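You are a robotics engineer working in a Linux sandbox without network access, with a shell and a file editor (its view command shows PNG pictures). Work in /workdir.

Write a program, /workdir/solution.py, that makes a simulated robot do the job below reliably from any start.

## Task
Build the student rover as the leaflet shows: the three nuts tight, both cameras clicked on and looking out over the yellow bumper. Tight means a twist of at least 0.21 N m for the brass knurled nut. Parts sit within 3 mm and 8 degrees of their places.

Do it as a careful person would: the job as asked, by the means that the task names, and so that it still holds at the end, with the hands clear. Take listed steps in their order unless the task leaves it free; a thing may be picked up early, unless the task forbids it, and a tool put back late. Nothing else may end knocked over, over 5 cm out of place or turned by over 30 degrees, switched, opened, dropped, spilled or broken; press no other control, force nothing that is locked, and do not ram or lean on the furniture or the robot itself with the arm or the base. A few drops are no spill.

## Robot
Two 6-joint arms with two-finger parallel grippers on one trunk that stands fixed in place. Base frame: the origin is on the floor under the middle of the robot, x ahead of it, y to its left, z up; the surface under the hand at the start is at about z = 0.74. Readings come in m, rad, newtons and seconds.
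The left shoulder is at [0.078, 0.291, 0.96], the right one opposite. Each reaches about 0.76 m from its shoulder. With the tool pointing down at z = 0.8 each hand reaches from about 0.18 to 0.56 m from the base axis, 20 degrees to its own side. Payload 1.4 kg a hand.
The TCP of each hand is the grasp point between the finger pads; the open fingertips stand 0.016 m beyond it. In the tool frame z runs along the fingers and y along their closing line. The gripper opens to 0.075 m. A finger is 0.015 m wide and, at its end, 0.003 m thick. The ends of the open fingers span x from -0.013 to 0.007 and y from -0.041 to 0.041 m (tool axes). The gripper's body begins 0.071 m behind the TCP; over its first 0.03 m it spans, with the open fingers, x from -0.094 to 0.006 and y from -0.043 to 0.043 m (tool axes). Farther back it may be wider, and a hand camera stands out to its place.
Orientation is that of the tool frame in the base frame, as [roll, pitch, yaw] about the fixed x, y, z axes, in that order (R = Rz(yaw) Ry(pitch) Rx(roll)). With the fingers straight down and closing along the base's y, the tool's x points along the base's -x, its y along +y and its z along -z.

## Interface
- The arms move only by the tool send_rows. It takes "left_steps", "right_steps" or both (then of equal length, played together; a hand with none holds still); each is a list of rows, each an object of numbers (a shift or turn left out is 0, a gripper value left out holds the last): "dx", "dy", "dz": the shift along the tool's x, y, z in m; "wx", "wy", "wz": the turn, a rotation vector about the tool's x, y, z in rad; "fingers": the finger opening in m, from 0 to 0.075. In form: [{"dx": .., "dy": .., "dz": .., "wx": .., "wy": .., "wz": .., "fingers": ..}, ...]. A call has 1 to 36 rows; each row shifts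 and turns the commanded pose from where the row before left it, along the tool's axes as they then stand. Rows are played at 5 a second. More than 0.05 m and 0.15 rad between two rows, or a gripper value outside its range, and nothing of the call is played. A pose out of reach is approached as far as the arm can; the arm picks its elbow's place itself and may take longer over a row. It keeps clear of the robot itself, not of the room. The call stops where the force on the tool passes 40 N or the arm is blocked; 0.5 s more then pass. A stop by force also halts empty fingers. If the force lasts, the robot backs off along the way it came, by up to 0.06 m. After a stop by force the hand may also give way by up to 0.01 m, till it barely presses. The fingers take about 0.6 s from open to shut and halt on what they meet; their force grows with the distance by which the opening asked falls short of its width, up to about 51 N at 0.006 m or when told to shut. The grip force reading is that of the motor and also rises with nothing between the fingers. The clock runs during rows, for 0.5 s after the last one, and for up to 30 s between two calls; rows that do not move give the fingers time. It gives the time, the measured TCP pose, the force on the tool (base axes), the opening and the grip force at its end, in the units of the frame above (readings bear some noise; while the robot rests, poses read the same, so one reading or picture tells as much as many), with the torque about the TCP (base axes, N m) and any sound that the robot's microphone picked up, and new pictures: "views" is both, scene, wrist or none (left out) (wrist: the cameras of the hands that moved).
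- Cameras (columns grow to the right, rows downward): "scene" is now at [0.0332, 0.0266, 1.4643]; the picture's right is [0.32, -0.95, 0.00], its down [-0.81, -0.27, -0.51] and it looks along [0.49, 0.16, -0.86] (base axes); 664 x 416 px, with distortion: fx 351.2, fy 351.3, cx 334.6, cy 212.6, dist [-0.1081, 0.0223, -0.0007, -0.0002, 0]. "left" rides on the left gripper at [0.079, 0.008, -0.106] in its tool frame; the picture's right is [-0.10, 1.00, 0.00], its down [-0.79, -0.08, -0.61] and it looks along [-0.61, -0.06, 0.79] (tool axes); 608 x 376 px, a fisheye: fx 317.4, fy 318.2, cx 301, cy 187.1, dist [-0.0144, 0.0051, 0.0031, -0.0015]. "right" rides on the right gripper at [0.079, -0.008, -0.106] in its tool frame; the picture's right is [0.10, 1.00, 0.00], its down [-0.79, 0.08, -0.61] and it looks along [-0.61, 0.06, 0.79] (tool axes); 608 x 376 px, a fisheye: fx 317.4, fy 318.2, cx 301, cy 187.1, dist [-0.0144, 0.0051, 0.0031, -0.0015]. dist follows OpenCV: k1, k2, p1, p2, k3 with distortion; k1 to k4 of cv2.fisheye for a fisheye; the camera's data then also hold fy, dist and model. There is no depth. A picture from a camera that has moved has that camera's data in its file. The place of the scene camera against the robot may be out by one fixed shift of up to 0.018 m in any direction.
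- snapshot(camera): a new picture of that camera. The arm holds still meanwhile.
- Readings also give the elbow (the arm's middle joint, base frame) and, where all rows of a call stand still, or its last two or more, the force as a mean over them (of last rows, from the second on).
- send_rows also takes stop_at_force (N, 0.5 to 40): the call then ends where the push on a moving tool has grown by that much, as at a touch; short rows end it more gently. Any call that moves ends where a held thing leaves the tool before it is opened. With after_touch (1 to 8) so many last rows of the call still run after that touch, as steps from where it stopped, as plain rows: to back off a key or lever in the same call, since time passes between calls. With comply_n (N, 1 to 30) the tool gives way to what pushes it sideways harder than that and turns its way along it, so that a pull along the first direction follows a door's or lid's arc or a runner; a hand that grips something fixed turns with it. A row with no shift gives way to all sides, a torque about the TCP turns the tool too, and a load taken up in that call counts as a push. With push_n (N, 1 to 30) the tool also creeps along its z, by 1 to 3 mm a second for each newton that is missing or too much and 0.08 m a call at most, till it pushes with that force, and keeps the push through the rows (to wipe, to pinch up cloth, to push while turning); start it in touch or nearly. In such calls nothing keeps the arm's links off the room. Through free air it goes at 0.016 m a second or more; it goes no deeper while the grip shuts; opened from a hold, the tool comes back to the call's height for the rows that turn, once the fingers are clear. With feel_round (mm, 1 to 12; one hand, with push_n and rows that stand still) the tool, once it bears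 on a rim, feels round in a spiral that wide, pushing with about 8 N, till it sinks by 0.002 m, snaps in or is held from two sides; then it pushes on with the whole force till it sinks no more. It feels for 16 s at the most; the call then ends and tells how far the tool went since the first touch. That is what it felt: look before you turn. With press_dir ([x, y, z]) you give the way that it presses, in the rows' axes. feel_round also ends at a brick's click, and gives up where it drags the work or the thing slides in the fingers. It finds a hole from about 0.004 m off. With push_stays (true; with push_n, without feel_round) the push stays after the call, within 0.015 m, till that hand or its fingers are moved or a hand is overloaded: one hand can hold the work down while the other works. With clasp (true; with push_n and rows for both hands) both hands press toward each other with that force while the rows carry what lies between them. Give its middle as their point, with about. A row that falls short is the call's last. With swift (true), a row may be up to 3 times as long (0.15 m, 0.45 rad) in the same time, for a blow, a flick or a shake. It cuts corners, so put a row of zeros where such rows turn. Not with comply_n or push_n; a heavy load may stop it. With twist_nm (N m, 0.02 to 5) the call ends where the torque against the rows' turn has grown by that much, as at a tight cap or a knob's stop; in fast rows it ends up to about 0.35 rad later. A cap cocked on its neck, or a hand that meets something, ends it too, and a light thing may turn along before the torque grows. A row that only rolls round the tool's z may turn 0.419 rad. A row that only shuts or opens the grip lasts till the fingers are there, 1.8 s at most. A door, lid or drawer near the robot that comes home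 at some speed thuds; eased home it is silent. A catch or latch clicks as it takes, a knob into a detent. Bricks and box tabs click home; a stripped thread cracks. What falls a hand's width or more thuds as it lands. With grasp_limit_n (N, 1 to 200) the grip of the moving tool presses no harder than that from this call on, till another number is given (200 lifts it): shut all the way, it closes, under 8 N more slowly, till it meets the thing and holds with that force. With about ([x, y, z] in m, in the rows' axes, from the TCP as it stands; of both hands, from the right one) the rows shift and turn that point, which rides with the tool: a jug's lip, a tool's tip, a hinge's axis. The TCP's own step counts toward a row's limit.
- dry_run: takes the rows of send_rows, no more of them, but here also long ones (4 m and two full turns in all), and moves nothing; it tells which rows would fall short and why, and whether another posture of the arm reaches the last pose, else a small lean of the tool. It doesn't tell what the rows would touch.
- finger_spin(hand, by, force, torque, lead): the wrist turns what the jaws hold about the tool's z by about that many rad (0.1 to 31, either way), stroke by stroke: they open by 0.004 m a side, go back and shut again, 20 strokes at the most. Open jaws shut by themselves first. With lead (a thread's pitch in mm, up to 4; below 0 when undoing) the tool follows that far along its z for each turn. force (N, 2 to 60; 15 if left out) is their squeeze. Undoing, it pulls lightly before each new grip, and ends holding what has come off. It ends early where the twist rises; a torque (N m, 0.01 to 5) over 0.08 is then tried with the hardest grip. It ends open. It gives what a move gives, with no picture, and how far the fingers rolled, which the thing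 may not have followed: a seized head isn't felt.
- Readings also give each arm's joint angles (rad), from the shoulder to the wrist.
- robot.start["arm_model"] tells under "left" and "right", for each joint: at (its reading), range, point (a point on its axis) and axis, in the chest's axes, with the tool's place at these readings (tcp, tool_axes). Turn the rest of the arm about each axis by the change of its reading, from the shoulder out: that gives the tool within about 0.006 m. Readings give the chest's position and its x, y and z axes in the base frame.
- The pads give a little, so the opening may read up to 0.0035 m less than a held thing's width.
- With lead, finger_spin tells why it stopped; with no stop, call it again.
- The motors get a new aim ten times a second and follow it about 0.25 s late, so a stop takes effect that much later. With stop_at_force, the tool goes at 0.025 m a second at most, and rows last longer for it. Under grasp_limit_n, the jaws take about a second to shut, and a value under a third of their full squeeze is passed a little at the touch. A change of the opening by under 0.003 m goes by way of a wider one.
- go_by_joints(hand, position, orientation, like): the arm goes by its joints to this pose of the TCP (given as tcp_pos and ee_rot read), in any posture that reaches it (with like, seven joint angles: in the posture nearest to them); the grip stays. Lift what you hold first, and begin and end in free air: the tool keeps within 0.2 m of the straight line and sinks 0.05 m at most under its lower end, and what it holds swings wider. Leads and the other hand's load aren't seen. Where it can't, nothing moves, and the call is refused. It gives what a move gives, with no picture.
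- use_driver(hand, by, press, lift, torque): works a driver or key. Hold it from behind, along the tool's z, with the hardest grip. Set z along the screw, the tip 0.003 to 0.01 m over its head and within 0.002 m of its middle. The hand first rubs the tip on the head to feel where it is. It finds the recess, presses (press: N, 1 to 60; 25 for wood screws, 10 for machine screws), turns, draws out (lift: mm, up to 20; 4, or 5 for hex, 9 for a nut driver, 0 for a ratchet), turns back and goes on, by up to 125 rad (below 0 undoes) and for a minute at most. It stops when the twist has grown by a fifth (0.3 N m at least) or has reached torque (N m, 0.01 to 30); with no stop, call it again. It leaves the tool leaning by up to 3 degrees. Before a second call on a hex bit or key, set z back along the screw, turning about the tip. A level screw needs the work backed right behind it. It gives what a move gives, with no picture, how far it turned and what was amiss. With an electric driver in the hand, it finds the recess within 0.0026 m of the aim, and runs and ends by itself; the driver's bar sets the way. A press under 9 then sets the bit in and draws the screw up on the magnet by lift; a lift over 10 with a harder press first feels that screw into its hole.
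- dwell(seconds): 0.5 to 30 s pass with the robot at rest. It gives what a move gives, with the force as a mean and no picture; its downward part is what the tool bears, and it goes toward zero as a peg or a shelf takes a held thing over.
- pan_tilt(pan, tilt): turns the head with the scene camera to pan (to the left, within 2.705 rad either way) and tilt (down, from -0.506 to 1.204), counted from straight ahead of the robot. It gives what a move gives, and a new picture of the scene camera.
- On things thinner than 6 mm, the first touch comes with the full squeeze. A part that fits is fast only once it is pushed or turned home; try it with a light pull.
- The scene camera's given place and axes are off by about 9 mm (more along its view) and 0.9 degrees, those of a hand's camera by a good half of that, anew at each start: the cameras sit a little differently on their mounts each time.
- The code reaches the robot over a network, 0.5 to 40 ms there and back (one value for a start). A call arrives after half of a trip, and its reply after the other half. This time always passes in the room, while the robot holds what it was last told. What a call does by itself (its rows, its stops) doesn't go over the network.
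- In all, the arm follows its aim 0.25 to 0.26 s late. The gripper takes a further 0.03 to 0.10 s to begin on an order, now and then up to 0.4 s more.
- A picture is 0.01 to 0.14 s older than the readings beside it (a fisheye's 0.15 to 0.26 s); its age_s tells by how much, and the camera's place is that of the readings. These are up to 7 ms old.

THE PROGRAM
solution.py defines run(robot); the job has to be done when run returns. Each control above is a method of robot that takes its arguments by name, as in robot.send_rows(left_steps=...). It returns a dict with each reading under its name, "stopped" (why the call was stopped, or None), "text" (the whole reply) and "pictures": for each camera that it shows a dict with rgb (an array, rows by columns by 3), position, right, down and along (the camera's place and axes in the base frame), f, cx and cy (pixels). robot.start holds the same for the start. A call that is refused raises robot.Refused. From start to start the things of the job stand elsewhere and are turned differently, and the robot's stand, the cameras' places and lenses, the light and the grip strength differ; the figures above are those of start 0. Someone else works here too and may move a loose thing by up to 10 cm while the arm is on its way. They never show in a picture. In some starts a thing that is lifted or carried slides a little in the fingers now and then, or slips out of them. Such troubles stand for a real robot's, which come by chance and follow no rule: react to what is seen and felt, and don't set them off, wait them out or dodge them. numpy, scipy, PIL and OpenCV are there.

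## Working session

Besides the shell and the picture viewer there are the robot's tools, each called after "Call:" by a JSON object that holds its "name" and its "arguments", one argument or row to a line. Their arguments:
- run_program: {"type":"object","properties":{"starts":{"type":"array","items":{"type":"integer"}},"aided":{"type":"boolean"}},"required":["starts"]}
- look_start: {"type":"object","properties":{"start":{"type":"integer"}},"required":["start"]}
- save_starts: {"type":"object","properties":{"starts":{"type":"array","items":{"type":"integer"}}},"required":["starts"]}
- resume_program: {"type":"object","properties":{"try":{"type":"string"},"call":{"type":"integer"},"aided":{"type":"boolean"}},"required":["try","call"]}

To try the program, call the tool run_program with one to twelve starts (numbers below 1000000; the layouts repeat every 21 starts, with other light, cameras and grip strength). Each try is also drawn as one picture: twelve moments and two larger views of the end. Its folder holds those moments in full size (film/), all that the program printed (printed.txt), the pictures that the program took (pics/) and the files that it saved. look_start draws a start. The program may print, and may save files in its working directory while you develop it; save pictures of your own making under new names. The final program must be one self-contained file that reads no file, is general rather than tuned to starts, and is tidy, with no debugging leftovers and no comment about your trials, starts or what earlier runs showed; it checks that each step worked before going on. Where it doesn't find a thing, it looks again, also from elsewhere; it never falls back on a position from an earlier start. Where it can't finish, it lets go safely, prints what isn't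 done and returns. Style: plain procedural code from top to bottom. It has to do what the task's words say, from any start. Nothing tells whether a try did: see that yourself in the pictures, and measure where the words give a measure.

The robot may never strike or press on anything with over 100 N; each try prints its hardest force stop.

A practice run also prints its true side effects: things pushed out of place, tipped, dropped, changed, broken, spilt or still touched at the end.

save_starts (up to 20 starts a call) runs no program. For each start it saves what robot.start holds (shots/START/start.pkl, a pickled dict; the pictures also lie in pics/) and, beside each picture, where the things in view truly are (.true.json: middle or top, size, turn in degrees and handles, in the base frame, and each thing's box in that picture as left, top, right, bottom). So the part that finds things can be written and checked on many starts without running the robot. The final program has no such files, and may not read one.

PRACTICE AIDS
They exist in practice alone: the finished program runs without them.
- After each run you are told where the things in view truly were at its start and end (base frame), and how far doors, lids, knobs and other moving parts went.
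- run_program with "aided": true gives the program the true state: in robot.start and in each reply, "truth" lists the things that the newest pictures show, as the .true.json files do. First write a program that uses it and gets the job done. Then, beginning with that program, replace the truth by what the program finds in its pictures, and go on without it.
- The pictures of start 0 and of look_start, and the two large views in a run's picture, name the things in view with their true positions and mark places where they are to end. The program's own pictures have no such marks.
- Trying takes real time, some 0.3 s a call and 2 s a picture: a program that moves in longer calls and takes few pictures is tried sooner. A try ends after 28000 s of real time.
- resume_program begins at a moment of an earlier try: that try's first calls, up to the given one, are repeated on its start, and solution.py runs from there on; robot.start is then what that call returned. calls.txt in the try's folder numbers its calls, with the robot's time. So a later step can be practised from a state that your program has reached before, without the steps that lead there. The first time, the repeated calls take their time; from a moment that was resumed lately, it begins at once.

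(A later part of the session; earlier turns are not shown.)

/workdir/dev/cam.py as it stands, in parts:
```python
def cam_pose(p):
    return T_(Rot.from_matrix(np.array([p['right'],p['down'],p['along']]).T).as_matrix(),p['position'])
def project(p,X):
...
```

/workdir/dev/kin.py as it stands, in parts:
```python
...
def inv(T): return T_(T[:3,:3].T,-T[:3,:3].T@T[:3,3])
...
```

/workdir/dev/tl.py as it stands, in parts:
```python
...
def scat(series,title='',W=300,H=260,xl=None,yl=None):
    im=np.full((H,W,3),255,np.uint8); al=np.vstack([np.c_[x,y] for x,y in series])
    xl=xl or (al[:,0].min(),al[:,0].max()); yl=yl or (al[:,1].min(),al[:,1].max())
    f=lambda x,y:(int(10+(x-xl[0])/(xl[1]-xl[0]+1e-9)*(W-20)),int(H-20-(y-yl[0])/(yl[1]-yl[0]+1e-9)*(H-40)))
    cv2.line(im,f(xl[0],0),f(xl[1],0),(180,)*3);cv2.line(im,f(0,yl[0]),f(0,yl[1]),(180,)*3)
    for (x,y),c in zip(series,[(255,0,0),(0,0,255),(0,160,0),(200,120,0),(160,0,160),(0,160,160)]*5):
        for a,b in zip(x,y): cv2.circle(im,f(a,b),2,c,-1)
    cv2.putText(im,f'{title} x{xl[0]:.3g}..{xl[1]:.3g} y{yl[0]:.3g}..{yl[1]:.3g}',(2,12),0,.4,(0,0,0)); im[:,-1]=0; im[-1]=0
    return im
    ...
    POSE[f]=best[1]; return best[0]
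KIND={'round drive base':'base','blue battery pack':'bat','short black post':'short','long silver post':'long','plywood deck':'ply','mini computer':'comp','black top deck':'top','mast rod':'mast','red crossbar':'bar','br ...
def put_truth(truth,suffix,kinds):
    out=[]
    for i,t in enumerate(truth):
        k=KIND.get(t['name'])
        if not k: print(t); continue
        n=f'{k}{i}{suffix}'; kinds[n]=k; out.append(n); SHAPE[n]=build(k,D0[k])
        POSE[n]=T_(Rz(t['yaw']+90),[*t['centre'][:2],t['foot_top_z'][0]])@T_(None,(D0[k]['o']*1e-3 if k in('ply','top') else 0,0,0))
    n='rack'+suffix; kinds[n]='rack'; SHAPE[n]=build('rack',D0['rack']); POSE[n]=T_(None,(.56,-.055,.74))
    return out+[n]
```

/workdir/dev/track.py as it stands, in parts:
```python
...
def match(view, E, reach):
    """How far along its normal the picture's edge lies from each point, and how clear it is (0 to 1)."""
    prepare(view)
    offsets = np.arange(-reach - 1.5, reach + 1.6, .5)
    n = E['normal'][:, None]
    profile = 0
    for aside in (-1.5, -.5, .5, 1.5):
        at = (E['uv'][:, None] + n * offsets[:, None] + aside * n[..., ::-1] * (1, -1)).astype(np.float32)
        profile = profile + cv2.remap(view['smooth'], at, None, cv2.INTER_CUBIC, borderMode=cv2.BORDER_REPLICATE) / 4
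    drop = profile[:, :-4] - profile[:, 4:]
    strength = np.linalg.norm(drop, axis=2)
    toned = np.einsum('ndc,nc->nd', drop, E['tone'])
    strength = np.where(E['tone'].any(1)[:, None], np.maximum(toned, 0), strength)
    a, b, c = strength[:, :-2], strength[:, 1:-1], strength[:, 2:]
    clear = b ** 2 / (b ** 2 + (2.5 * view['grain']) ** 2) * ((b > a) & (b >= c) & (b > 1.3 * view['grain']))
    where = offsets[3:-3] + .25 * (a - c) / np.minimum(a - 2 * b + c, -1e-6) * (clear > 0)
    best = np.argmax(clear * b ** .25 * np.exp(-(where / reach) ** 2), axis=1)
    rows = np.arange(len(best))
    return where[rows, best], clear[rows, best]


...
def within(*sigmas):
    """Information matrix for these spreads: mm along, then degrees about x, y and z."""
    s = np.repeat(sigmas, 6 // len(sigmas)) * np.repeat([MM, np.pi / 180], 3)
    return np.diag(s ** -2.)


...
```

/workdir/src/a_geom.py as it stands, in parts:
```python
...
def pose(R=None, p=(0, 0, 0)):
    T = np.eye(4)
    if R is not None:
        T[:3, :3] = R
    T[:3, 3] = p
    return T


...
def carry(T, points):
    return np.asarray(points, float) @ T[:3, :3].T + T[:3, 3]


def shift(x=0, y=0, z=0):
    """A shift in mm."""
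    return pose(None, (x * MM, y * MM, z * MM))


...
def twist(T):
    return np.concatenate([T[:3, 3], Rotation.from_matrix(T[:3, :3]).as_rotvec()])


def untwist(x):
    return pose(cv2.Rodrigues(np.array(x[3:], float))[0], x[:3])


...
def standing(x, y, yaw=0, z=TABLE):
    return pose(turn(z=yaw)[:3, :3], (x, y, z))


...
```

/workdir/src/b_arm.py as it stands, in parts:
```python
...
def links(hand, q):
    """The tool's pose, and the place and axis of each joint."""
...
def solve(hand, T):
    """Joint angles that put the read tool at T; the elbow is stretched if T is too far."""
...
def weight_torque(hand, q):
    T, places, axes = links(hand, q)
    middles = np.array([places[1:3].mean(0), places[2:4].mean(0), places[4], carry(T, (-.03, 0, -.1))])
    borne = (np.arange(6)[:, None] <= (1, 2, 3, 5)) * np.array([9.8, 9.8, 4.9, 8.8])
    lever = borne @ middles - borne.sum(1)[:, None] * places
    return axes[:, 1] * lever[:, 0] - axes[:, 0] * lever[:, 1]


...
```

View /tmp/m.png

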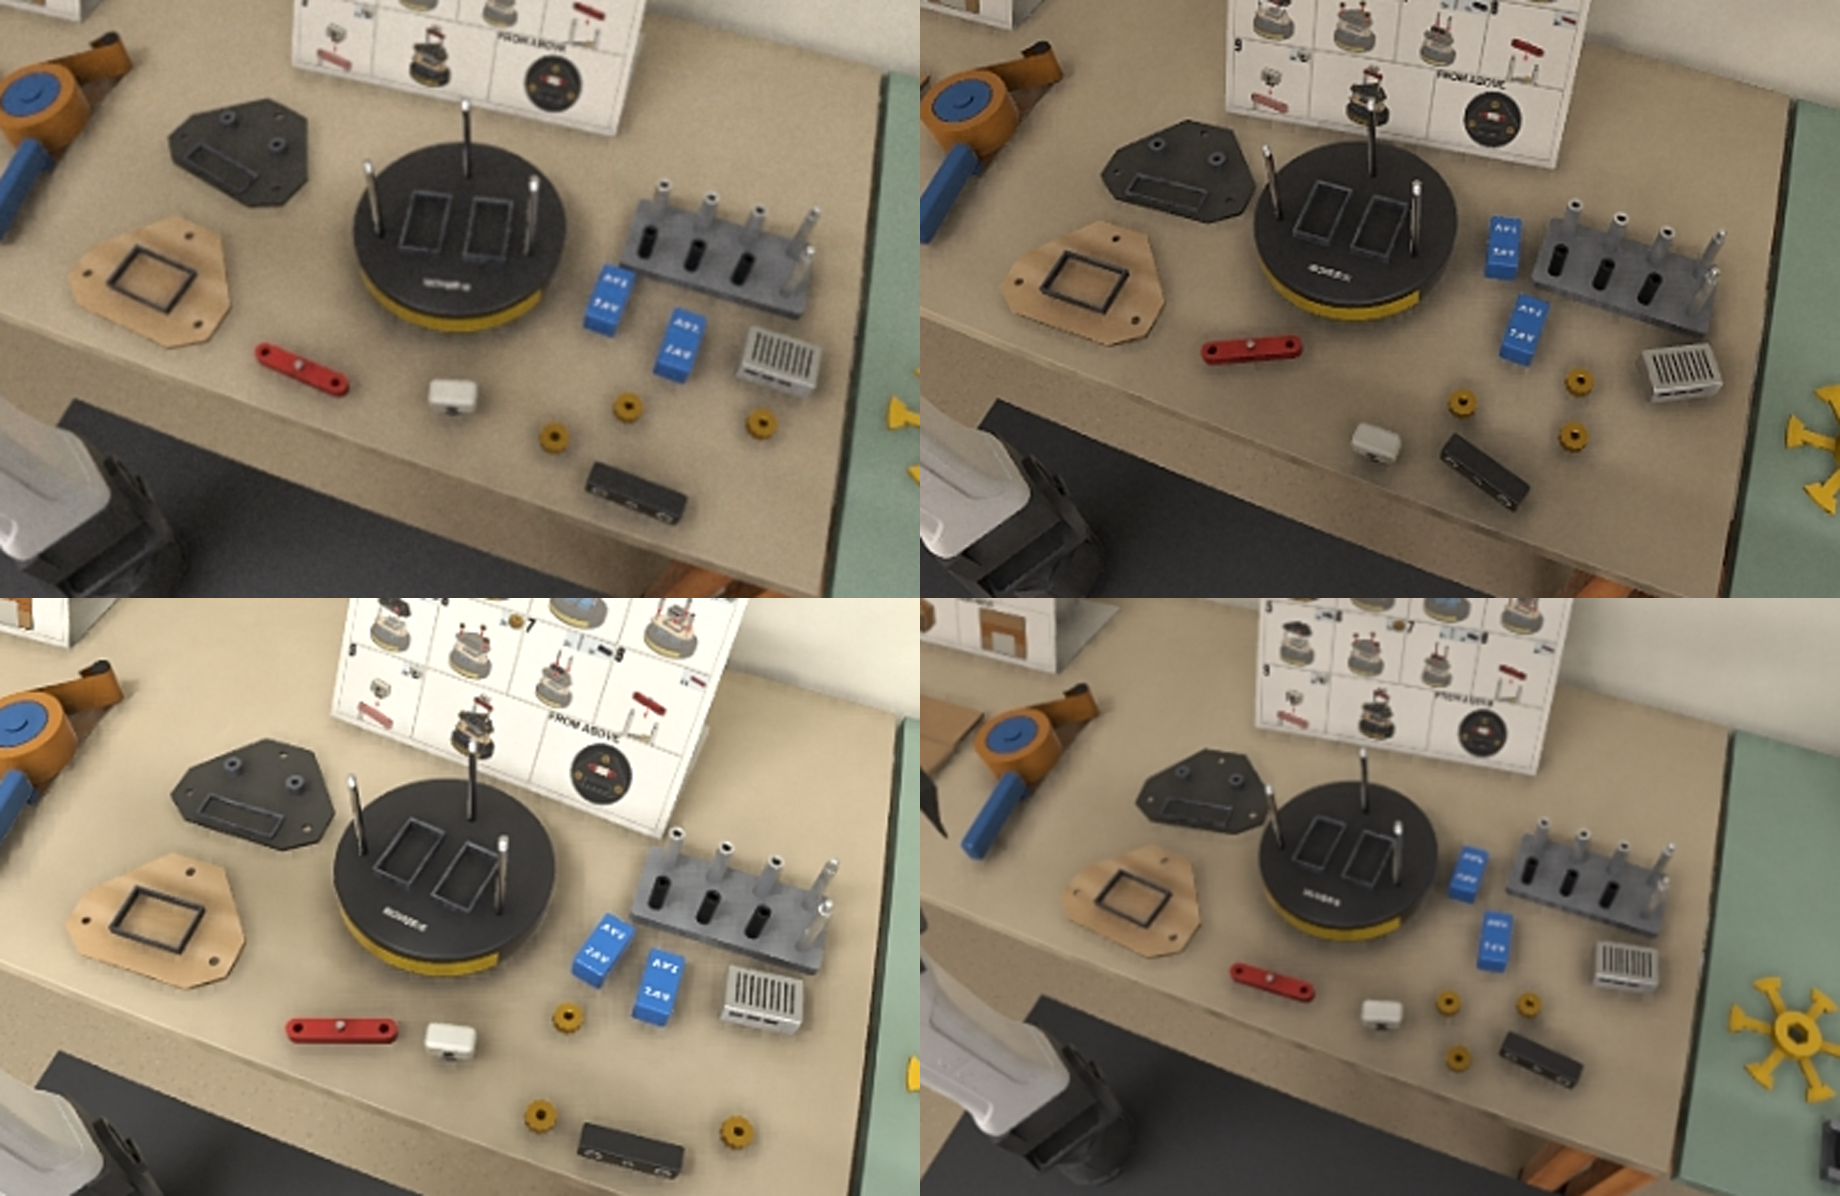

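```bash
cd /workdir; cat > src/c_shape.py <<'E'


# ---------------------------------------------------------------- shapes, in mm
# A part's origin is the middle of its underside; lenses, ports and bumper face its -x.

DARK, LIGHT, ANY = (-.58, -.58, -.58), (.58, .58, .58), (0, 0, 0)
BLUE, RED, YELLOW = (-.85, -.2, .5), (.6, -.65, -.45), (.5, .2, -.85)
BEIGE, BLACK, SLATE, SILVER = (148, 133, 108), (42, 40, 38), (62, 62, 62), (150, 146, 138)
RODS = ((58, 0), (-30, 75), (-30, -75))


def circle(r, x=0, y=0, n=32):
    a = np.arange(n) * 2 * pi / n
    return np.c_[x + r * np.cos(a), y + r * np.sin(a)]


def oblong(a, b, x=0, y=0, r=0):
    """Outline of an a by b rectangle with corners of radius r."""
    return np.array([(x + sx * (a / 2 - r) + r * cos(t), y + sy * (b / 2 - r) + r * sin(t))
                     for k, (sx, sy) in enumerate(((1, 1), (-1, 1), (-1, -1), (1, -1)))
                     for t in (k + np.linspace(0, 1, 6 if r else 1)) * pi / 2])


def level(outline, z):
    return np.c_[outline, np.full(len(outline), float(z))]


def front(outline, x):
    return level(outline, x)[::-1, [2, 0, 1]]


def prism(outline, z0, z1):
    return np.vstack([level(outline, z0), level(outline, z1)])


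def turned(profile, x=0, y=0, n=32):
    return np.vstack([level(circle(r, x, y, n), z) for r, z in profile])


def rounded_box(a, b, z0, z1, r):
    steps = [(r * (1 - cos(t)), r * (1 - sin(t))) for t in np.linspace(0, pi / 2, 4)]
    return np.vstack([prism(oblong(a - 2 * i, b - 2 * i, r=r - i), z0 + k, z1 - k) for i, k in steps])


def solid(points, colour=BLACK, tone=ANY, weight=1.0):
    """A convex body. Its outline counts with this weight; tone tells how its inside differs from the outside."""
    hull = ConvexHull(np.asarray(points, float) * MM)
    points = hull.points[hull.vertices]
    middle = (points.min(0) + points.max(0)) / 2
    planes = hull.equations[np.unique(hull.equations.round(5), axis=0, return_index=True)[1]]
    return dict(points=points, planes=planes, middle=middle, radius=norm(points - middle, axis=1).max(),
                facets=hull.points[hull.simplices], colour=colour, tone=tone, weight=weight)


def patch(points, colour=BLACK, tone=DARK, weight=1.0):
    """A patch on a surface, given counter-clockwise as seen from outside."""
    return dict(points=np.asarray(points, float) * MM, colour=colour, tone=tone, weight=weight)


def tray(a, b, x, y, z0, z1, tone=LIGHT):
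    """Four walls round an a by b floor."""
    walls = [oblong(3, b + 6, x + s * (a + 3) / 2, y) for s in (1, -1)]
    walls += [oblong(a + 6, 3, x, y + s * (b + 3) / 2) for s in (1, -1)]
    return [solid(prism(wall, z0, z1), SLATE, weight=0) for wall in walls] + [
        patch(level(oblong(a + 6, b + 6, x, y), z1), None, tone),
        patch(level(oblong(a, b, x, y), z1), None, -np.array(tone))]


def deck(colour, tone):
    half = [(74.5, 31.6), (1.8, 94), (-41.5, 94), (-65.5, 61.4)]
    plate = solid(prism(np.array(half + [(x, -y) for x, y in half]), 0, 6), colour, tone)
    return [plate] + [patch(level(circle(4.7, x, y), 6), None, ANY) for x, y in RODS]


def part_models():
    angles = np.radians(np.linspace(128, 232, 30))
    bumper = np.c_[np.cos(angles), np.sin(angles)] * 110.7
    base = [solid(turned([(106, 4), (110, 8), (110, 51), (106, 55)], n=96), BLACK, DARK, .5),
            patch(np.vstack([level(bumper, 21.8), level(bumper[::-1], 45)]), (135, 100, 20), (.75, .55, -.35))]
    base += tray(67, 35, -12, 32, 55, 65.6) + tray(67, 35, -12, -32, 55, 65.6)
    base += [solid(turned([(3.9, 55), (3.9, 165), (3.3, 171)], x, y), SLATE, weight=.5) for x, y in RODS]
    ply = deck((182, 142, 96), ANY) + tray(49, 75, -7.5, 0, 6, 17, ANY)
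    ply += [patch(level(oblong(55, 81, -7.5), 6), None), patch(level(oblong(49, 75, -7.5), 6), None, LIGHT)]
    top = deck((58, 55, 48), DARK) + tray(25, 89, -43.6, 0, 6, 11.6)
    for y in (40, -40):
        top += [solid(prism(circle(10, 14, y), 6, 20), SLATE, weight=0),
                patch(level(circle(10, 14, y), 20), None, LIGHT), patch(level(circle(4.2, 14, y), 20))]
    computer = [solid(rounded_box(48, 74, 0, 28, 3.7), SILVER)]
    computer += [patch(level(oblong(32, 3.4, 0, 6.5 * i), 28), (90, 87, 80), weight=.5) for i in range(-4, 5)]
    computer += [patch(front(oblong(13, 7, 6 + 16.7 * i, 19), -24)) for i in (-1, 0, 1)]
    crossbar = [solid(prism(oblong(20, 104, r=10), 0, 13.6), (155, 42, 35), RED),
                solid(prism(circle(3.5), 13.6, 22), SILVER, weight=.3)]
    crossbar += [patch(level(circle(4.4, 0, y), 13.6)) for y in (40, -40)]
    return {
        'base': base, 'plywood deck': ply, 'top deck': top, 'computer': computer, 'crossbar': crossbar,
        'battery': [solid(rounded_box(66, 34, 0, 30, 3.8), (48, 98, 155), BLUE)],
        'nut': [solid(prism(circle(13.3), 0, 16), (150, 103, 26), YELLOW), patch(level(circle(4.3), 16))],
        'white camera': [solid(prism(circle(10), 0, 11), BLACK, DARK),
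                         solid(rounded_box(26, 40, 11, 37, 6), (185, 180, 166)), patch(front(circle(5.5, 0, 24), -13))],
        'black camera': [solid(rounded_box(25, 90, 0, 25, 2.5), BLACK, DARK)] + [
            patch(front(circle(6, y, 12.5), -12.5), SLATE, LIGHT) for y in (30, -30)],
        'rack': [solid(prism(oblong(92, 194, r=6), 0, 14), (100, 98, 98), BLUE)],
        'short post': [solid(prism(circle(7.8), 0, 40), (22, 22, 20), DARK), patch(level(circle(4.4), 40))],
        'long post': [solid(prism(circle(7.8), 0, 55), (128, 122, 114)), patch(level(circle(4.2), 55))],
        'mast': [solid(prism(circle(6.3), 12, 82), SILVER),
                 solid(turned([(3.2, 0), (4, 2), (4, 92), (3.2, 94)]), SILVER)]}


def finger_model(side):
    """One finger, in the tool's axes with the fingers shut."""
    outline = [(-33.9, 0, -23.5), (-6.1, 0, 16), (6.5, 0, 16), (6.5, 2.7, 16), (6.5, 7.5, -10.9), (6.5, 23.7, -49.7),
               (6.5, 23.7, -64)]
    sections = [level(np.array([(6.3, 0), (6.3, y), (x, y), (x, 0)]), z)
                for x, y, z in ((-6, 2.7, 16), (-25, 7.5, -11), (-47, 19, -38), (-70, 23.7, -50), (-94, 23.7, -66))]
    pieces = [np.vstack(pair) for pair in zip(sections, sections[1:])] + [prism(oblong(100, 24, -44, 12), -66, -55)]
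    return [patch(np.array(outline) * (1, side, 1))] + [solid(piece * (1, side, 1), weight=0) for piece in pieces]


MODEL = part_models()
MODEL.update({
    'finger+': finger_model(1), 'finger-': finger_model(-1),
    'palm': [solid(prism(oblong(100, 86, -44), -90, -62), weight=0),
             solid(prism(circle(29, -44, 0, 12), -195, -90), weight=0)],
    'stalk': [solid(prism(oblong(110, 24, 40), -124, -112)), solid(prism(oblong(28, 38, 85), -128, -98))]})


def skin(bodies, spacing):
    """Points all over the surface of the bodies."""
    points = []
    for a, b, c in np.vstack([body['facets'] for body in bodies if 'facets' in body]):
        a, b, c = min((a, b, c), (b, c, a), (c, a, b), key=lambda t: norm(t[1] - t[2]))
        across = np.linspace(b, c, 2 + int(1.5 * norm(c - b) / spacing))
        points.append(np.linspace(a, across, 2 + int(1.5 * norm(b - a) / spacing)).reshape(-1, 3))
    points = np.vstack(points)
    points = points[np.argsort(-norm(points - points.mean(0), axis=1))]
    return points[np.unique((points / spacing).round() @ (1, 1e3, 1e6), return_index=True)[1]]


SKIN = {kind: skin(bodies, (7 if kind in ('palm', 'stalk') else 4) * MM) for kind, bodies in MODEL.items()}
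E
cat > src/d_see.py <<'E'


# ---------------------------------------------------------------- where things are

POSE, PARENT = {}, {}  # each frame's pose in its parent frame; without a parent, in the robot's base frame


def kind_of(name):
    return name.split('#')[0]


def chain(name):
    return [] if name is None else [name] + chain(PARENT.get(name))


def place(name):
    return np.eye(4) if name is None else place(PARENT.get(name)) @ POSE[name]


def attach(name, parent, T=None):
    """Let a thing ride on another frame, at T or else where it is now."""
    POSE[name] = inv(place(parent)) @ place(name) if T is None else T
    PARENT[name] = parent


def things(root=None):
    """Every thing with a shape, or those that ride on root."""
    return [name for name in POSE if kind_of(name) in MODEL and (root is None or root in chain(name))]


def loose_things():
    return [name for name in things() if PARENT.get(name) is None]


def within(*spreads):
    """Information matrix for these spreads: mm along, then degrees about x, y and z."""
    return np.diag((np.repeat(spreads, 6 // len(spreads)) * np.repeat([MM, pi / 180], 3)) ** -2.)


def flat(mm, deg):
    return within(mm, mm, .02, .01, .01, deg)


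# ---------------------------------------------------------------- fitting edges

def project(view, X):
    k = view['dist']
    if view['model'] == 'fisheye':
        r = np.hypot(X[..., 0], X[..., 1]) + 1e-12
        angle = np.arctan2(r, X[..., 2])
        s = np.minimum(angle, 1.3) ** 2
        scale = angle * (1 + s * (k[0] + s * (k[1] + s * (k[2] + s * k[3])))) / r
        x, y = X[..., 0] * scale, X[..., 1] * scale
    else:
        a, b = X[..., 0] / X[..., 2], X[..., 1] / X[..., 2]
        s = a * a + b * b
        scale = 1 + s * (k[0] + s * (k[1] + s * k[4]))
        x = a * scale + 2 * k[2] * a * b + k[3] * (s + 2 * a * a)
        y = b * scale + 2 * k[3] * a * b + k[2] * (s + 2 * b * b)
    return np.stack([view['f'] * x + view['cx'], view['fy'] * y + view['cy']], -1)


def as_view(picture, camera):
    smooth = cv2.GaussianBlur(np.asarray(picture['rgb'], np.float32), (0, 0), .6)
    strip = cv2.blur(smooth, (1, 4))[::4]
    grain = max(1.0, np.median(norm(strip[:, 2:] - strip[:, :-2], axis=2)))
    return dict(picture, frame=camera + ' camera', smooth=smooth, grain=grain)


def in_picture(view, X, uv):
    rows, columns = view['smooth'].shape[:2]
    return (uv > 4).all(-1) & (uv < (columns - 5, rows - 5)).all(-1) & (X[..., 2] > .53 * norm(X, axis=-1))


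def hidden(view, X, owner, names):
    """Which of the points X (camera frame) lie behind one of the named things."""
    out, far = np.zeros(len(X), bool), norm(X, axis=1)
    camera = place(view['frame'])
    for name in names:
        T = inv(place(name)) @ camera
        eye, ways = T[:3, 3], X @ T[:3, :3].T
        margin = np.where(owner == name, -.4, 1.2 if 'finger' in name else -.1) * MM
        for body in MODEL[kind_of(name)]:
            if 'planes' not in body:
                continue
            middle = body['middle'] - eye
            near = np.flatnonzero(~out & (middle @ middle - (ways @ middle / far) ** 2 < (body['radius'] + .002) ** 2))
            if len(near):
                rate = ways[near] @ body['planes'][:, :3].T
                room = margin[near, None] - body['planes'][:, :3] @ eye - body['planes'][:, 3]
                t = room / np.where(np.abs(rate) < 1e-12, 1e-12, rate)
                out[near] |= np.maximum(np.where(rate < 0, t, 0).max(1), 0) < np.where(rate >= 0, t, 1).min(1).clip(max=1)
    return out


def edges(view, names):
    """Points along those edges of the named things that the view should show, or None."""
    to_camera, found = inv(place(view['frame'])), []
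    for name in names:
        T = to_camera @ place(name)
        for body in MODEL[kind_of(name)]:
            if not body['weight']:
                continue
            V = carry(T, body['points'])
            ahead = V.mean(0) / norm(V.mean(0))
            if ahead[2] < .2 or (V @ ahead).min() < .01:
                continue
            if 'planes' in body:
                spread = (V / (V @ ahead)[:, None])[:, :2].astype(np.float32)
                V = V[cv2.convexHull(spread, returnPoints=False)[:, 0]]
            uv = project(view, V)
            step, hop = np.roll(V, -1, 0) - V, np.roll(uv, -1, 0) - uv
            sense = np.sign(np.sum(uv[:, 0] * hop[:, 1] - uv[:, 1] * hop[:, 0]))
            run = np.append(0, np.cumsum(norm(hop, axis=1) + 1e-9))
            count = max(6, int(run[-1] / 3))
            at = np.interp((np.arange(count) + .5) * run[-1] / count, run, np.arange(len(run)))
            i = at.astype(int)
            found.append((V[i] + step[i] * (at - i)[:, None], sense * step[i], np.tile(body['tone'], (count, 1)),
                          np.full(count, body['weight']), np.full(count, name)))
    if not found:
        return None
    E = dict(zip(('X', 'along', 'tone', 'weight', 'owner'), map(np.concatenate, zip(*found))))
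    E['uv'] = project(view, E['X'])
    way = project(view, E['X'] + E['along'] * 1e-3) - E['uv']
    E['normal'] = way[:, ::-1] * (1, -1) / (norm(way, axis=1)[:, None] + 1e-18)
    keep = np.flatnonzero(in_picture(view, E['X'], E['uv']))
    keep = keep[~hidden(view, E['X'][keep], E['owner'][keep], things())]
    return {key: column[keep] for key, column in E.items()} if len(keep) else None


def match(view, E, reach):
    """How far along its normal the picture's edge lies from each point, and how clear it is (0 to 1)."""
    offsets = np.arange(-reach - 1.5, reach + 1.6, .5)
    n, profile = E['normal'][:, None], 0
    for aside in (-1.2, 0, 1.2):
        at = (E['uv'][:, None] + n * offsets[:, None] + aside * n[..., ::-1] * (1, -1)).astype(np.float32)
        profile = profile + cv2.remap(view['smooth'], at, None, cv2.INTER_CUBIC, borderMode=cv2.BORDER_REPLICATE) / 3
    drop = profile[:, :-4] - profile[:, 4:]
    toned = np.einsum('ndc,nc->nd', drop, E['tone']).clip(0)
    strength = np.where(E['tone'].any(1)[:, None], toned, norm(drop, axis=2))
    a, b, c = strength[:, :-2], strength[:, 1:-1], strength[:, 2:]
    clear = b ** 2 / (b ** 2 + (2.5 * view['grain']) ** 2) * ((b > a) & (b >= c) & (b > 1.3 * view['grain']))
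    where = offsets[3:-3] + .25 * (a - c) / np.minimum(a - 2 * b + c, -1e-6) * (clear > 0)
    best = np.arange(len(b)), np.argmax(clear * b ** .25 * np.exp(-(where / reach) ** 2), axis=1)
    return where[best], clear[best]


def slopes(view, E, frames):
    """How each edge point moves along its normal, in pixels, per twist of each frame."""
    g = np.stack([np.sum((project(view, E['X'] + d) - E['uv']) * E['normal'], 1) for d in np.eye(3) * 1e-6], 1) * 1e6
    J, owners = np.zeros((len(g), 6 * len(frames))), np.unique(E['owner'])
    for k, frame in enumerate(frames):
        sign = np.isin(E['owner'], [name for name in owners if frame in chain(name)]) - 1. * (frame in chain(view['frame']))
        if sign.any():
            T = inv(place(frame)) @ place(view['frame'])
            local = g @ T[:3, :3].T
            J[:, 6 * k:6 * k + 6] = np.c_[local, np.cross(carry(T, E['X']), local)] * sign[:, None]
    return J


def fit(views, names, free, reaches=(6, 4, 3, 2, 2)):
    """Move the frames in free {frame: information on its pose} till the edges of the named things fit the views."""
    before = {frame: POSE[frame] for frame in free}
    info = H = block_diag(*free.values())
    for reach in reaches:
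        rows = []
        for view in views:
            E = edges(view, names)
            if E:
                where, clear = match(view, E, reach)
                rows.append((slopes(view, E, free), where, clear * E['weight']))
        if not rows:
            break
        J, miss, weight = map(np.concatenate, zip(*rows))
        off = np.concatenate([twist(inv(before[frame]) @ POSE[frame]) for frame in free])
        x = np.zeros(len(off))
        for scale in np.array([.6, .4, .25, .25]) * reach:
            w = weight / (1 + ((miss - J @ x) / scale) ** 2) ** 1.5
            H = J.T @ (J * w[:, None]) + info
            x = np.linalg.solve(H, J.T @ (w * miss) - info @ off)
        for frame, step in zip(free, x.reshape(-1, 6)):
            POSE[frame] = POSE[frame] @ untwist(step)
    spread = np.linalg.inv(H)
    return {frame: spread[6 * k:6 * k + 6, 6 * k:6 * k + 6] for k, frame in enumerate(free)}


def agreement(views, names):
    """The share of the things' edges that the views confirm."""
    confirmed, expected = 0, 3
    for view in views:
        E = edges(view, names)
        if E:
            where, clear = match(view, E, 2)
            confirmed += E['weight'] @ (clear * np.exp(-(where / 1.2) ** 2))
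            expected += E['weight'].sum()
    return confirmed / expected


def sightings(view, names, span):
    """The likeliest shifts of the things across the picture, within span pixels, as turns about the camera."""
    E = edges(view, names)
    if not E:
        return []
    soft = cv2.GaussianBlur(view['smooth'], (0, 0), .8)
    slope = [np.pad(cv2.Sobel(soft, -1, dx, 1 - dx) / 4, ((span, span), (span, span), (0, 0))) for dx in (1, 0)]
    size = 2 * span + 1
    score = np.zeros((size, size), np.float32)
    for i in range(0, len(E['uv']), 1 + len(E['uv']) // 300):
        (u, v), (nx, ny), tone = E['uv'][i].round().astype(int), np.float32(E['normal'][i]), np.float32(E['tone'][i])
        gx, gy = (g[v:v + size, u:u + size] for g in slope)
        across, along = gx * nx + gy * ny, gx * ny - gy * nx
        if tone.any():
            s = (-across @ tone - np.abs(along @ tone)).clip(0) ** 2
        else:
            s = ((across ** 2 - 3 * along ** 2) @ np.ones(3, np.float32)).clip(0)
        score += E['weight'][i] * s / (s + (2 * view['grain']) ** 2)
    score = cv2.GaussianBlur(score, (0, 0), 1)
    v, u = np.nonzero((score == cv2.dilate(score, np.ones((7, 7)))) & (score > .7 * score.max()))
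    middle = E['X'].mean(0)
    rate = (project(view, middle + np.cross(np.eye(3) * 1e-4, middle)) - project(view, middle)).T * 1e4
    return [untwist(np.r_[0, 0, 0, np.linalg.pinv(rate) @ (u[i] - span, v[i] - span)]) for i in np.argsort(-score[v, u])[:4]]


# ---------------------------------------------------------------- searching the table

CELL = 2.5 * MM


def tints(rgb, table):
    """Brightness and hue against the table's colour."""
    ratio = (np.asarray(rgb) / table).clip(0, 1.6)
    return np.float32((ratio - 1) @ np.array([(.33, .33, .33), (1.8, -1.8, 0), (-.7, -.7, 1.4)]).T)


def stamp(names, eye, middle, half):
    """The things in their colours, as the eye sees them against the table round middle."""
    image, mask = np.zeros((2 * half + 1, 2 * half + 1, 3), np.float32), np.zeros((2 * half + 1, 2 * half + 1), np.float32)
    for name in names:
        T = place(name)
        for body in MODEL[kind_of(name)]:
            if body['colour']:
                V = carry(T, body['points']) - eye
                cast = eye[:2] + V[:, :2] * (TABLE - eye[2]) / V[:, 2:].clip(max=-.005)
                outline = np.int32(((cast - middle) / CELL + half) * 16)
                if 'planes' in body or cv2.contourArea(outline, True) > 0:
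                    outline = cv2.convexHull(outline) if 'planes' in body else outline
                    cv2.fillPoly(image, [outline], tints(body['colour'], BEIGE).tolist(), shift=4)
                    cv2.fillPoly(mask, [outline], 1, shift=4)
    return image, mask


def search(view, name, spots, radius):
    """Poses on the table, within radius of the spots, where the view has the thing's colours; the best first."""
    camera, kind, before = place(view['frame']), kind_of(name), POSE[name]
    if 'table' not in view:
        X = carry(inv(camera), level(np.mgrid[.27:.7:.006, -.18:.62:.006].reshape(2, -1).T, TABLE))
        X = X[in_picture(view, X, project(view, X))]
        u, v = project(view, X).astype(int).T
        colours = view['smooth'][v, u]
        if len(colours) < 50:
            return []
        view['table'] = np.median(colours[colours.sum(1) >= .75 * np.percentile(colours.sum(1), 80)], axis=0)
    half = int((norm(SKIN[kind], axis=1).max() + .03) / CELL)
    size, found = half + int(radius / CELL), []
    cells = (np.mgrid[-size:size + 1, -size:size + 1].T * CELL).reshape(-1, 2)
    others = [other for other in things() if name not in chain(other)]
    for spot in spots:
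        X = carry(inv(camera), level(cells + spot, TABLE)).reshape(2 * size + 1, -1, 3)
        uv = project(view, X)
        seen = in_picture(view, X, uv) * (1 - stamp(others, camera[:3, 3], spot, size)[1])
        image = tints(cv2.remap(view['smooth'], np.float32(uv), None, cv2.INTER_LINEAR), view['table']) * seen[..., None]
        energy, best = (image ** 2).sum(2), (0, before)
        for yaw in [0] if kind in ROUND else range(-180, 180, 12):
            POSE[name] = standing(*spot, yaw)
            pattern, mask = stamp(things(name), camera[:3, 3], spot, half)
            pattern, mask = cv2.GaussianBlur(pattern, (0, 0), .7), cv2.dilate(mask, np.ones((5, 5)))
            score = 2 * cv2.matchTemplate(image, pattern, cv2.TM_CCORR) / (
                cv2.matchTemplate(energy, mask, cv2.TM_CCORR) + (pattern ** 2).sum() + 1e-3)
            _, top, _, at = cv2.minMaxLoc(score)
            top -= .04 * (abs(yaw) > 90)
            if top > best[0]:
                best = top, standing(*(spot + (np.array(at) + half - size) * CELL), yaw)
        found.append(best)
    POSE[name] = before
    return sorted(found, key=lambda one: -one[0])


ROUND = ('nut', 'short post', 'long post', 'mast')
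E
cat > dev/t2.py <<'E'
# offline tools on top of src/
import glob,pickle,time,json,sys,os
for _f in sorted(glob.glob('/workdir/src/*.py')): exec(compile(open(_f).read(),_f,'exec'))
np.set_printoptions(suppress=True,linewidth=200,precision=2)
def mont(ims,n,out='/tmp/m.png',s=1):
    ims=[cv2.resize(np.ascontiguousarray(i),None,fx=s,fy=s,interpolation=cv2.INTER_CUBIC if s>1 else cv2.INTER_AREA) for i in ims]
    H=max(i.shape[0] for i in ims);W=max(i.shape[1] for i in ims)
    ims=[np.pad(i,((0,H-i.shape[0]),(0,W-i.shape[1]),(0,0))) for i in ims]
    while len(ims)%n: ims.append(ims[0]*0)
    cv2.imwrite(out,np.vstack([np.hstack(ims[i:i+n]) for i in range(0,len(ims),n)])[:,:,::-1])
def lab(im,t):
    im=np.ascontiguousarray(im).copy(); cv2.putText(im,str(t),(5,18),0,.55,(255,0,255),2); return im
def overlay(view,names,s=3,crop=True,gam=.7,pad=15,draw=True):
    im=cv2.resize((255*(view['rgb']/255.)**gam).astype(np.uint8),None,fx=s,fy=s,interpolation=cv2.INTER_CUBIC)
    E=edges(view,names)
    if E:
        w,c=match(view,E,2)
        if draw:
          for uv,ww,cc in zip(E['uv'],w,c):
            cv2.circle(im,tuple((((uv+.5)*s-.5)*16).round().astype(int)),12,(0,255,0) if cc>.2 and abs(ww)<.8 else (255,0,0),-1,cv2.LINE_AA,4)
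    if crop is True and E:
        a=(np.maximum(E['uv'].min(0)-pad,0)*s).astype(int); b=((E['uv'].max(0)+pad)*s).astype(int); im=im[a[1]:b[1],a[0]:b[0]]
    elif crop is not False and crop is not True:
        uv=project(view,carry(inv(place(view['frame'])),crop)); a=(np.maximum(uv-pad,0)*s).astype(int); b=(np.maximum(uv+pad,5)*s).astype(int); im=im[a[1]:b[1],a[0]:b[0]]
        if im.size==0: im=np.zeros((9,9,3),np.uint8)
    return im[::-1,::-1] if view['model']=='fisheye' else im
def scat(series,title='',W=300,H=260,xl=None,yl=None):
    im=np.full((H,W,3),255,np.uint8); al=np.vstack([np.c_[x,y] for x,y in series])
    xl=xl or (al[:,0].min(),al[:,0].max()); yl=yl or (al[:,1].min(),al[:,1].max())
    f=lambda x,y:(int(10+(x-xl[0])/(xl[1]-xl[0]+1e-9)*(W-20)),int(H-20-(y-yl[0])/(yl[1]-yl[0]+1e-9)*(H-40)))
    cv2.line(im,f(xl[0],0),f(xl[1],0),(180,)*3);cv2.line(im,f(0,yl[0]),f(0,yl[1]),(180,)*3)
    for (x,y),c in zip(series,[(255,0,0),(0,0,255),(0,160,0),(200,120,0),(160,0,160),(0,160,160)]*5):
        for a,b in zip(x,y): cv2.circle(im,f(a,b),2,c,-1)
    cv2.putText(im,f'{title} x{xl[0]:.3g}..{xl[1]:.3g} y{yl[0]:.3g}..{yl[1]:.3g}',(2,12),0,.4,(0,0,0)); im[:,-1]=0; im[-1]=0
    return im
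def given(p): return pose(Rotation.from_matrix(np.array([p['right'],p['down'],p['along']]).T).as_matrix(),p['position'])
KIND={'round drive base':'base','blue battery pack':'battery','short black post':'short post','long silver post':'long post','plywood deck':'plywood deck','mini computer':'computer','black top deck':'top deck','mast rod':'mast','red crossbar':'crossbar','brass knurled nut':'nut'}
def truth_poses(truth):
    return [(KIND.get(t['name'],t['name']),standing(*t['centre'][:2],t.get('yaw',-90)+90,t['foot_top_z'][0])@shift(-4.5 if 'deck' in t['name'] else 0)) for t in truth]
E
cat > /tmp/t.py <<'E'
exec(open('dev/t2.py').read())
ims=[]
for st in (0,1,3,6,4):
    L=pickle.load(open(f'runs/006_start{st}/log.pkl' if st!=4 else 'runs/004_start4/log.pkl','rb'))
    r=[r for r in L if r.get('tag')=='scene'][0] if st!=4 else L[-1]; p=r['pictures']['scene']
    POSE.clear();PARENT.clear(); POSE['scene camera']=given(p); v=as_view(p,'scene'); t0=time.time()
    TP=truth_poses(r['truth']) if 'truth' in r else []
    spots=np.mgrid[.34:.7:.22,-.12:.7:.22].reshape(2,-1).T
    for n in ['base','top deck','plywood deck','battery#0','battery#1','rack','crossbar','computer','black camera','nut#0','nut#1','nut#2','white camera']:
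        POSE[n]=standing(0,0)
        if n=='rack':
            for i,y in enumerate((75,25,-25)):
                attach(f'short post#{i}',n,shift(-26,y,14));attach(f'long post#{i}',n,shift(26,y,14))
            for i,x in enumerate((-26,26)): attach(f'mast#{i}',n,shift(x,-75,2))
        F=search(v,n,spots,.115); out=[]
        for s,T in F[:2]:
            POSE[n]=T; fit([v],things(n),{n:flat(5,10)},(3,3,2,2)); out.append((s,agreement([v],things(n)),POSE[n]))
        POSE[n]=out[0][2]
        e=[gap(T,POSE[n]) for k,T in TP if k==kind_of(n)]
        if st in(0,6) or out[0][0]<out[1][0]+.15: print(st,n,[(round(a,2),round(b,2),T[:2,3]) for a,b,T in out],min(e,key=lambda x:norm(x[:3]))[[0,1,5]]*[1e3,1e3,57.3] if e else '')
    print(time.time()-t0)
    ims.append(overlay(v,things(),2.3))
    if st==4: pickle.dump((POSE,PARENT),open('/tmp/p4.pkl','wb'))
mont(ims[:4],2)
E
rm -f /tmp/m.png; python3 /tmp/t.py
```

```text
0 base [(0.95, np.float64(0.67), array([0.51, 0.22])), (0.94, np.float64(0.67), array([0.51, 0.22]))] [23.77  8.36  1.14]
0 top deck [(0.99, np.float64(0.76), array([0.56, 0.51])), (0.85, np.float64(0.13), array([ 0.23, -0.01]))] [23.83 11.04  0.15]
0 plywood deck [(0.75, np.float64(0.77), array([0.36, 0.51])), (0.39, np.float64(0.34), array([0.36, 0.43]))] [20.44  8.13  0.47]
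0 battery#0 [(0.93, np.float64(0.78), array([0.49, 0.05])), (0.92, np.float64(0.85), array([ 0.47, -0.04]))] [27.85  5.29  0.51]
0 battery#1 [(0.92, np.float64(0.85), array([ 0.47, -0.04])), (0.84, np.float64(0.59), array([ 0.45, -0.03]))] [28.07  2.67 -0.07]
0 rack [(0.87, np.float64(0.61), array([ 0.59, -0.05])), (0.71, np.float64(0.46), array([ 0.59, -0.  ]))] 
0 crossbar [(0.89, np.float64(0.88), array([0.31, 0.31])), (0.64, np.float64(0.36), array([ 0.25, -0.13]))] [21.71  7.   -0.05]
0 computer [(0.72, np.float64(0.79), array([ 0.48, -0.13])), (0.52, np.float64(0.15), array([ 0.42, -0.23]))] [29.63  1.35  0.46]
0 black camera [(0.97, np.float64(0.71), array([ 0.3 , -0.03])), (0.9, np.float64(0.53), array([ 0.3 , -0.02]))] 
0 nut#0 [(0.87, np.float64(0.65), array([ 0.41, -0.13])), (0.86, np.float64(0.65), array([ 0.38, -0.  ]))] [ 104.07 -179.77   86.96]
0 nut#1 [(0.86, np.float64(0.65), array([ 0.38, -0.  ])), (0.81, np.float64(0.65), array([ 0.38, -0.  ]))] [ 77.51 -53.11  86.92]
0 nut#2 [(0.84, np.float64(0.68), array([0.33, 0.05])), (0.74, np.float64(0.29), array([ 0.24, -0.16]))] [23.35  4.77 87.06]
0 white camera [(0.83, np.float64(0.57), array([0.33, 0.16])), (0.55, np.float64(0.1), array([0.27, 0.59]))] 
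9.88932991027832
1 base [(0.95, np.float64(0.76), array([0.51, 0.24])), (0.85, np.float64(0.18), array([0.49, 0.21]))] [ 8.22  4.51 -1.43]
1 battery#0 [(0.95, np.float64(0.85), array([0.55, 0.09])), (0.93, np.float64(0.88), array([0.46, 0.04]))] [ 5.42  5.25 -1.42]
1 battery#1 [(0.94, np.float64(0.88), array([0.46, 0.04])), (0.93, np.float64(0.88), array([0.46, 0.04]))] [ 4.52  6.77 -0.11]
1 rack [(0.86, np.float64(0.73), array([ 0.56, -0.05])), (0.72, np.float64(0.32), array([ 0.56, -0.01]))] 
1 computer [(0.58, np.float64(0.88), array([ 0.46, -0.12])), (0.56, np.float64(0.58), array([ 0.45, -0.1 ]))] [ 2.25  8.19 -1.08]
1 nut#0 [(0.88, np.float64(0.65), array([ 0.42, -0.03])), (0.85, np.float64(0.64), array([0.36, 0.07]))] [ 67.49 -95.23  81.24]
1 nut#1 [(0.86, np.float64(0.65), array([ 0.36, -0.04])), (0.85, np.float64(0.64), array([0.36, 0.07]))] [   8.51 -103.04   81.09]
1 nut#2 [(0.85, np.float64(0.64), array([0.36, 0.07])), (0.74, np.float64(0.3), array([ 0.22, -0.16]))] [ 5.67  8.11 81.04]
1 white camera [(0.85, np.float64(0.35), array([0.65, 0.45])), (0.79, np.float64(0.41), array([0.66, 0.38]))] 
10.172313928604126
3 base [(0.95, np.float64(0.26), array([0.45, 0.21])), (0.94, np.float64(0.33), array([0.45, 0.21]))] [-32.12 -16.59 -51.87]
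3 top deck [(0.97, np.float64(0.68), array([0.5 , 0.45])), (0.92, np.float64(0.39), array([0.5 , 0.44]))] [-30.28 -22.53  -1.15]
3 battery#0 [(0.91, np.float64(0.75), array([0.43, 0.04])), (0.9, np.float64(0.83), array([ 0.41, -0.02]))] [-27.29 -14.12   1.57]
3 battery#1 [(0.9, np.float64(0.83), array([ 0.41, -0.02])), (0.85, np.float64(0.83), array([ 0.41, -0.02]))] [-26.19 -14.26   0.19]
3 computer [(0.64, np.float64(0.85), array([ 0.44, -0.11])), (0.55, np.float64(0.4), array([ 0.45, -0.11]))] [-26.62 -11.64  -0.31]
3 black camera [(0.95, np.float64(0.66), array([ 0.26, -0.03])), (0.9, np.float64(0.55), array([ 0.26, -0.02]))] 
3 nut#0 [(0.83, np.float64(0.65), array([0.36, 0.05])), (0.82, np.float64(0.65), array([ 0.3 , -0.12]))] [-25.88 -14.76 111.04]
3 nut#1 [(0.82, np.float64(0.65), array([ 0.3 , -0.12])), (0.8, np.float64(0.68), array([0.26, 0.05]))] [ -79.49 -184.4   110.96]
3 white camera [(0.86, np.float64(0.4), array([0.65, 0.41])), (0.82, np.float64(0.36), array([0.63, 0.19]))] 
9.58191466331482
6 base [(0.94, np.float64(0.68), array([0.47, 0.24])), (0.92, np.float64(0.26), array([0.46, 0.24]))] [-5.46  8.39 -0.12]
6 top deck [(0.97, np.float64(0.72), array([0.52, 0.48])), (0.79, np.float64(0.2), array([0.51, 0.43]))] [-7.5   3.37 -0.24]
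6 plywood deck [(0.72, np.float64(0.8), array([0.34, 0.48])), (0.43, np.float64(0.36), array([0.35, 0.43]))] [-5.39  6.39  0.3 ]
6 battery#0 [(0.95, np.float64(0.85), array([0.43, 0.04])), (0.9, np.float64(0.83), array([0.51, 0.1 ]))] [-7.36 10.32 -0.96]
6 battery#1 [(0.9, np.float64(0.83), array([0.51, 0.1 ])), (0.52, np.float64(0.0), array([ 0.57, -0.23]))] [-7.78  9.84 -0.76]
6 rack [(0.86, np.float64(0.79), array([ 0.55, -0.04])), (0.73, np.float64(0.55), array([0.55, 0.01]))] 
6 crossbar [(0.85, np.float64(0.84), array([0.29, 0.27])), (0.52, np.float64(0.46), array([ 0.22, -0.12]))] [-4.34 10.19 -0.31]
6 computer [(0.69, np.float64(0.75), array([ 0.45, -0.11])), (0.63, np.float64(0.47), array([ 0.46, -0.1 ]))] [-8.02 12.2   0.76]
6 black camera [(0.95, np.float64(0.61), array([ 0.31, -0.04])), (0.87, np.float64(0.49), array([ 0.31, -0.02]))] 
6 nut#0 [(0.81, np.float64(0.67), array([0.34, 0.07])), (0.8, np.float64(0.66), array([ 0.36, -0.01]))] [ -6.14  11.09 107.34]
6 nut#1 [(0.81, np.float64(0.66), array([ 0.36, -0.01])), (0.8, np.float64(0.66), array([ 0.36, -0.01]))] [ 22.   -74.44 107.5 ]
6 nut#2 [(0.78, np.float64(0.67), array([0.28, 0.04])), (0.62, np.float64(0.28), array([ 0.22, -0.16]))] [-64.27 -18.35 106.99]
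6 white camera [(0.86, np.float64(0.38), array([0.67, 0.45])), (0.8, np.float64(0.42), array([0.67, 0.37]))] 
9.610108613967896
4 base [(0.95, np.float64(0.72), array([0.51, 0.23])), (0.92, np.float64(0.28), array([0.51, 0.22]))] [21.4   9.13 -0.32]
4 top deck [(0.98, np.float64(0.8), array([0.56, 0.47])), (0.89, np.float64(0.27), array([0.55, 0.43]))] [24.81 12.99  0.53]
4 battery#0 [(0.92, np.float64(0.87), array([ 0.46, -0.01])), (0.91, np.float64(0.87), array([ 0.46, -0.01]))] [22.02  6.09  0.17]
4 black camera [(0.95, np.float64(0.72), array([ 0.31, -0.  ])), (0.94, np.float64(0.72), array([ 0.31, -0.  ]))] 
4 nut#0 [(0.87, np.float64(0.72), array([ 0.37, -0.1 ])), (0.86, np.float64(0.71), array([0.37, 0.05]))] [  15.71 -142.61  103.93]
4 nut#1 [(0.86, np.float64(0.71), array([0.37, 0.05])), (0.74, np.float64(0.32), array([ 0.24, -0.16]))] [ 20.07   7.15 104.25]
4 nut#2 [(0.85, np.float64(0.7), array([ 0.37, -0.  ])), (0.74, np.float64(0.32), array([ 0.24, -0.16]))] [ 21.21 -43.97 104.01]
9.658705949783325
```

```bash
cd /workdir; cat > /tmp/t.py <<'E'
exec(open('dev/t2.py').read())
for fn in ('runs/005_start4/log.pkl','runs/007_start1/log.pkl','runs/006_start3/log.pkl'):
  L=pickle.load(open(fn,'rb'))
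  for h in HANDS:
    X=[];Y=[];M=[];G=[];qp=None
    for r in L:
        if r.get('hand')!=h or 'cmd' not in r or r['tag'] in('hand','first'): continue
        T=pose(Rotation.from_euler('xyz',r[h+'_ee_rot']).as_matrix(),r[h+'_tcp_pos']); q=solve(h,T)
        _,p,a=links(h,q); J=np.vstack([np.cross(a,T[:3,3]-p).T,a.T])
        X.append(solve(h,r['cmd'])-q); Y.append(-J.T@np.r_[r[h+'_contact_force'],r[h+'_ft_torque']]); M.append(q-(q if qp is None else qp)); qp=q; G.append(weight_torque(h,q))
    X=np.array(X);Y=np.array(Y);M=np.array(M);G=np.array(G)
    if len(X)<10: continue
    print(fn,h,len(X)); P=[np.polyfit(X[:,j],Y[:,j],1) for j in range(6)]
    print(np.array(P).T,np.array([np.std(Y[:,j]-np.polyval(P[j],X[:,j])) for j in range(6)]))
    for s in (1,-1): print(s,np.array([np.median(X[s*M[:,j]>.05,j]) for j in range(6)])*1e3,np.array([np.std(X[s*M[:,j]>.05,j]) for j in range(6)])*1e3)
E
python3 /tmp/t.py 2>/dev/null
```

```text
runs/005_start4/log.pkl left 72
[[ 2.22 -3.24 10.52 -7.57 -0.51 -0.44]
 [ 0.01  0.03  0.36  0.15 -0.    0.01]] [0.32 0.89 1.56 1.31 0.13 0.12]
1 [ 2.96 20.44  2.43 19.2  15.62 14.11] [31.5  61.88 47.79 53.31 46.81 30.1 ]
-1 [ -3.53 -18.87 -20.98  -5.51  -8.43 -10.1 ] [22.54 51.77 67.96 45.82 37.81 33.27]
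runs/005_start4/log.pkl right 34
[[ 44.86 -18.82  95.31 -45.61   2.36   7.23]
 [ -0.31  -0.59   0.48   0.37   0.    -0.06]] [0.3  0.86 1.29 1.42 0.13 0.13]
1 [10.5  10.07 10.09 20.22 12.41 17.49] [ 2.71  6.75 11.61  8.41  6.84  5.02]
-1 [  0.79 -37.72 -15.02  -8.28 -16.21  -8.39] [ 3.13  6.72 10.53 15.55  2.87  3.23]
runs/007_start1/log.pkl left 146
[[34.32 27.26 75.05 -3.96  1.08  6.41]
 [ 0.08 -0.12 -0.09 -0.11 -0.    0.01]] [0.26 0.77 0.78 0.83 0.11 0.05]
1 [ 2.55 18.4  10.2   9.64 12.7  11.28] [3.17 2.1  2.91 0.31 2.49 1.73]
-1 [ -3.24 -17.31 -17.86 -16.24 -11.81 -15.09] [3.06 0.   8.63 5.37 2.84 5.13]
runs/006_start3/log.pkl left 18
[[ 51.13 -34.37 112.66   7.56  -1.88   4.57]
 [  0.07  -0.24   0.08  -0.58   0.01   0.07]] [0.16 0.39 0.49 1.34 0.15 0.09]
1 [ 3.47 17.33 13.1  14.47  8.19  8.94] [1.64 4.46 3.47 4.47 7.9  3.18]
-1 [ -5.9  -14.7  -18.1  -13.56 -10.57 -14.29] [2.75 6.67 4.3  3.98 2.11 3.16]
runs/006_start3/log.pkl right 10
[[ 35.31 -36.3  159.23  19.08   2.25   4.78]
 [  0.08  -0.41  -0.1   -0.36   0.01   0.02]] [0.23 0.78 0.65 1.42 0.08 0.09]
1 [-1.6  13.94  7.79 14.79  7.45  8.77] [ 1.96  2.86  8.18  2.28  2.98 11.85]
-1 [ -2.19 -18.26 -17.39 -16.13 -15.93 -10.18] [0.82 6.07 3.35 3.59 0.   0.  ]
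```

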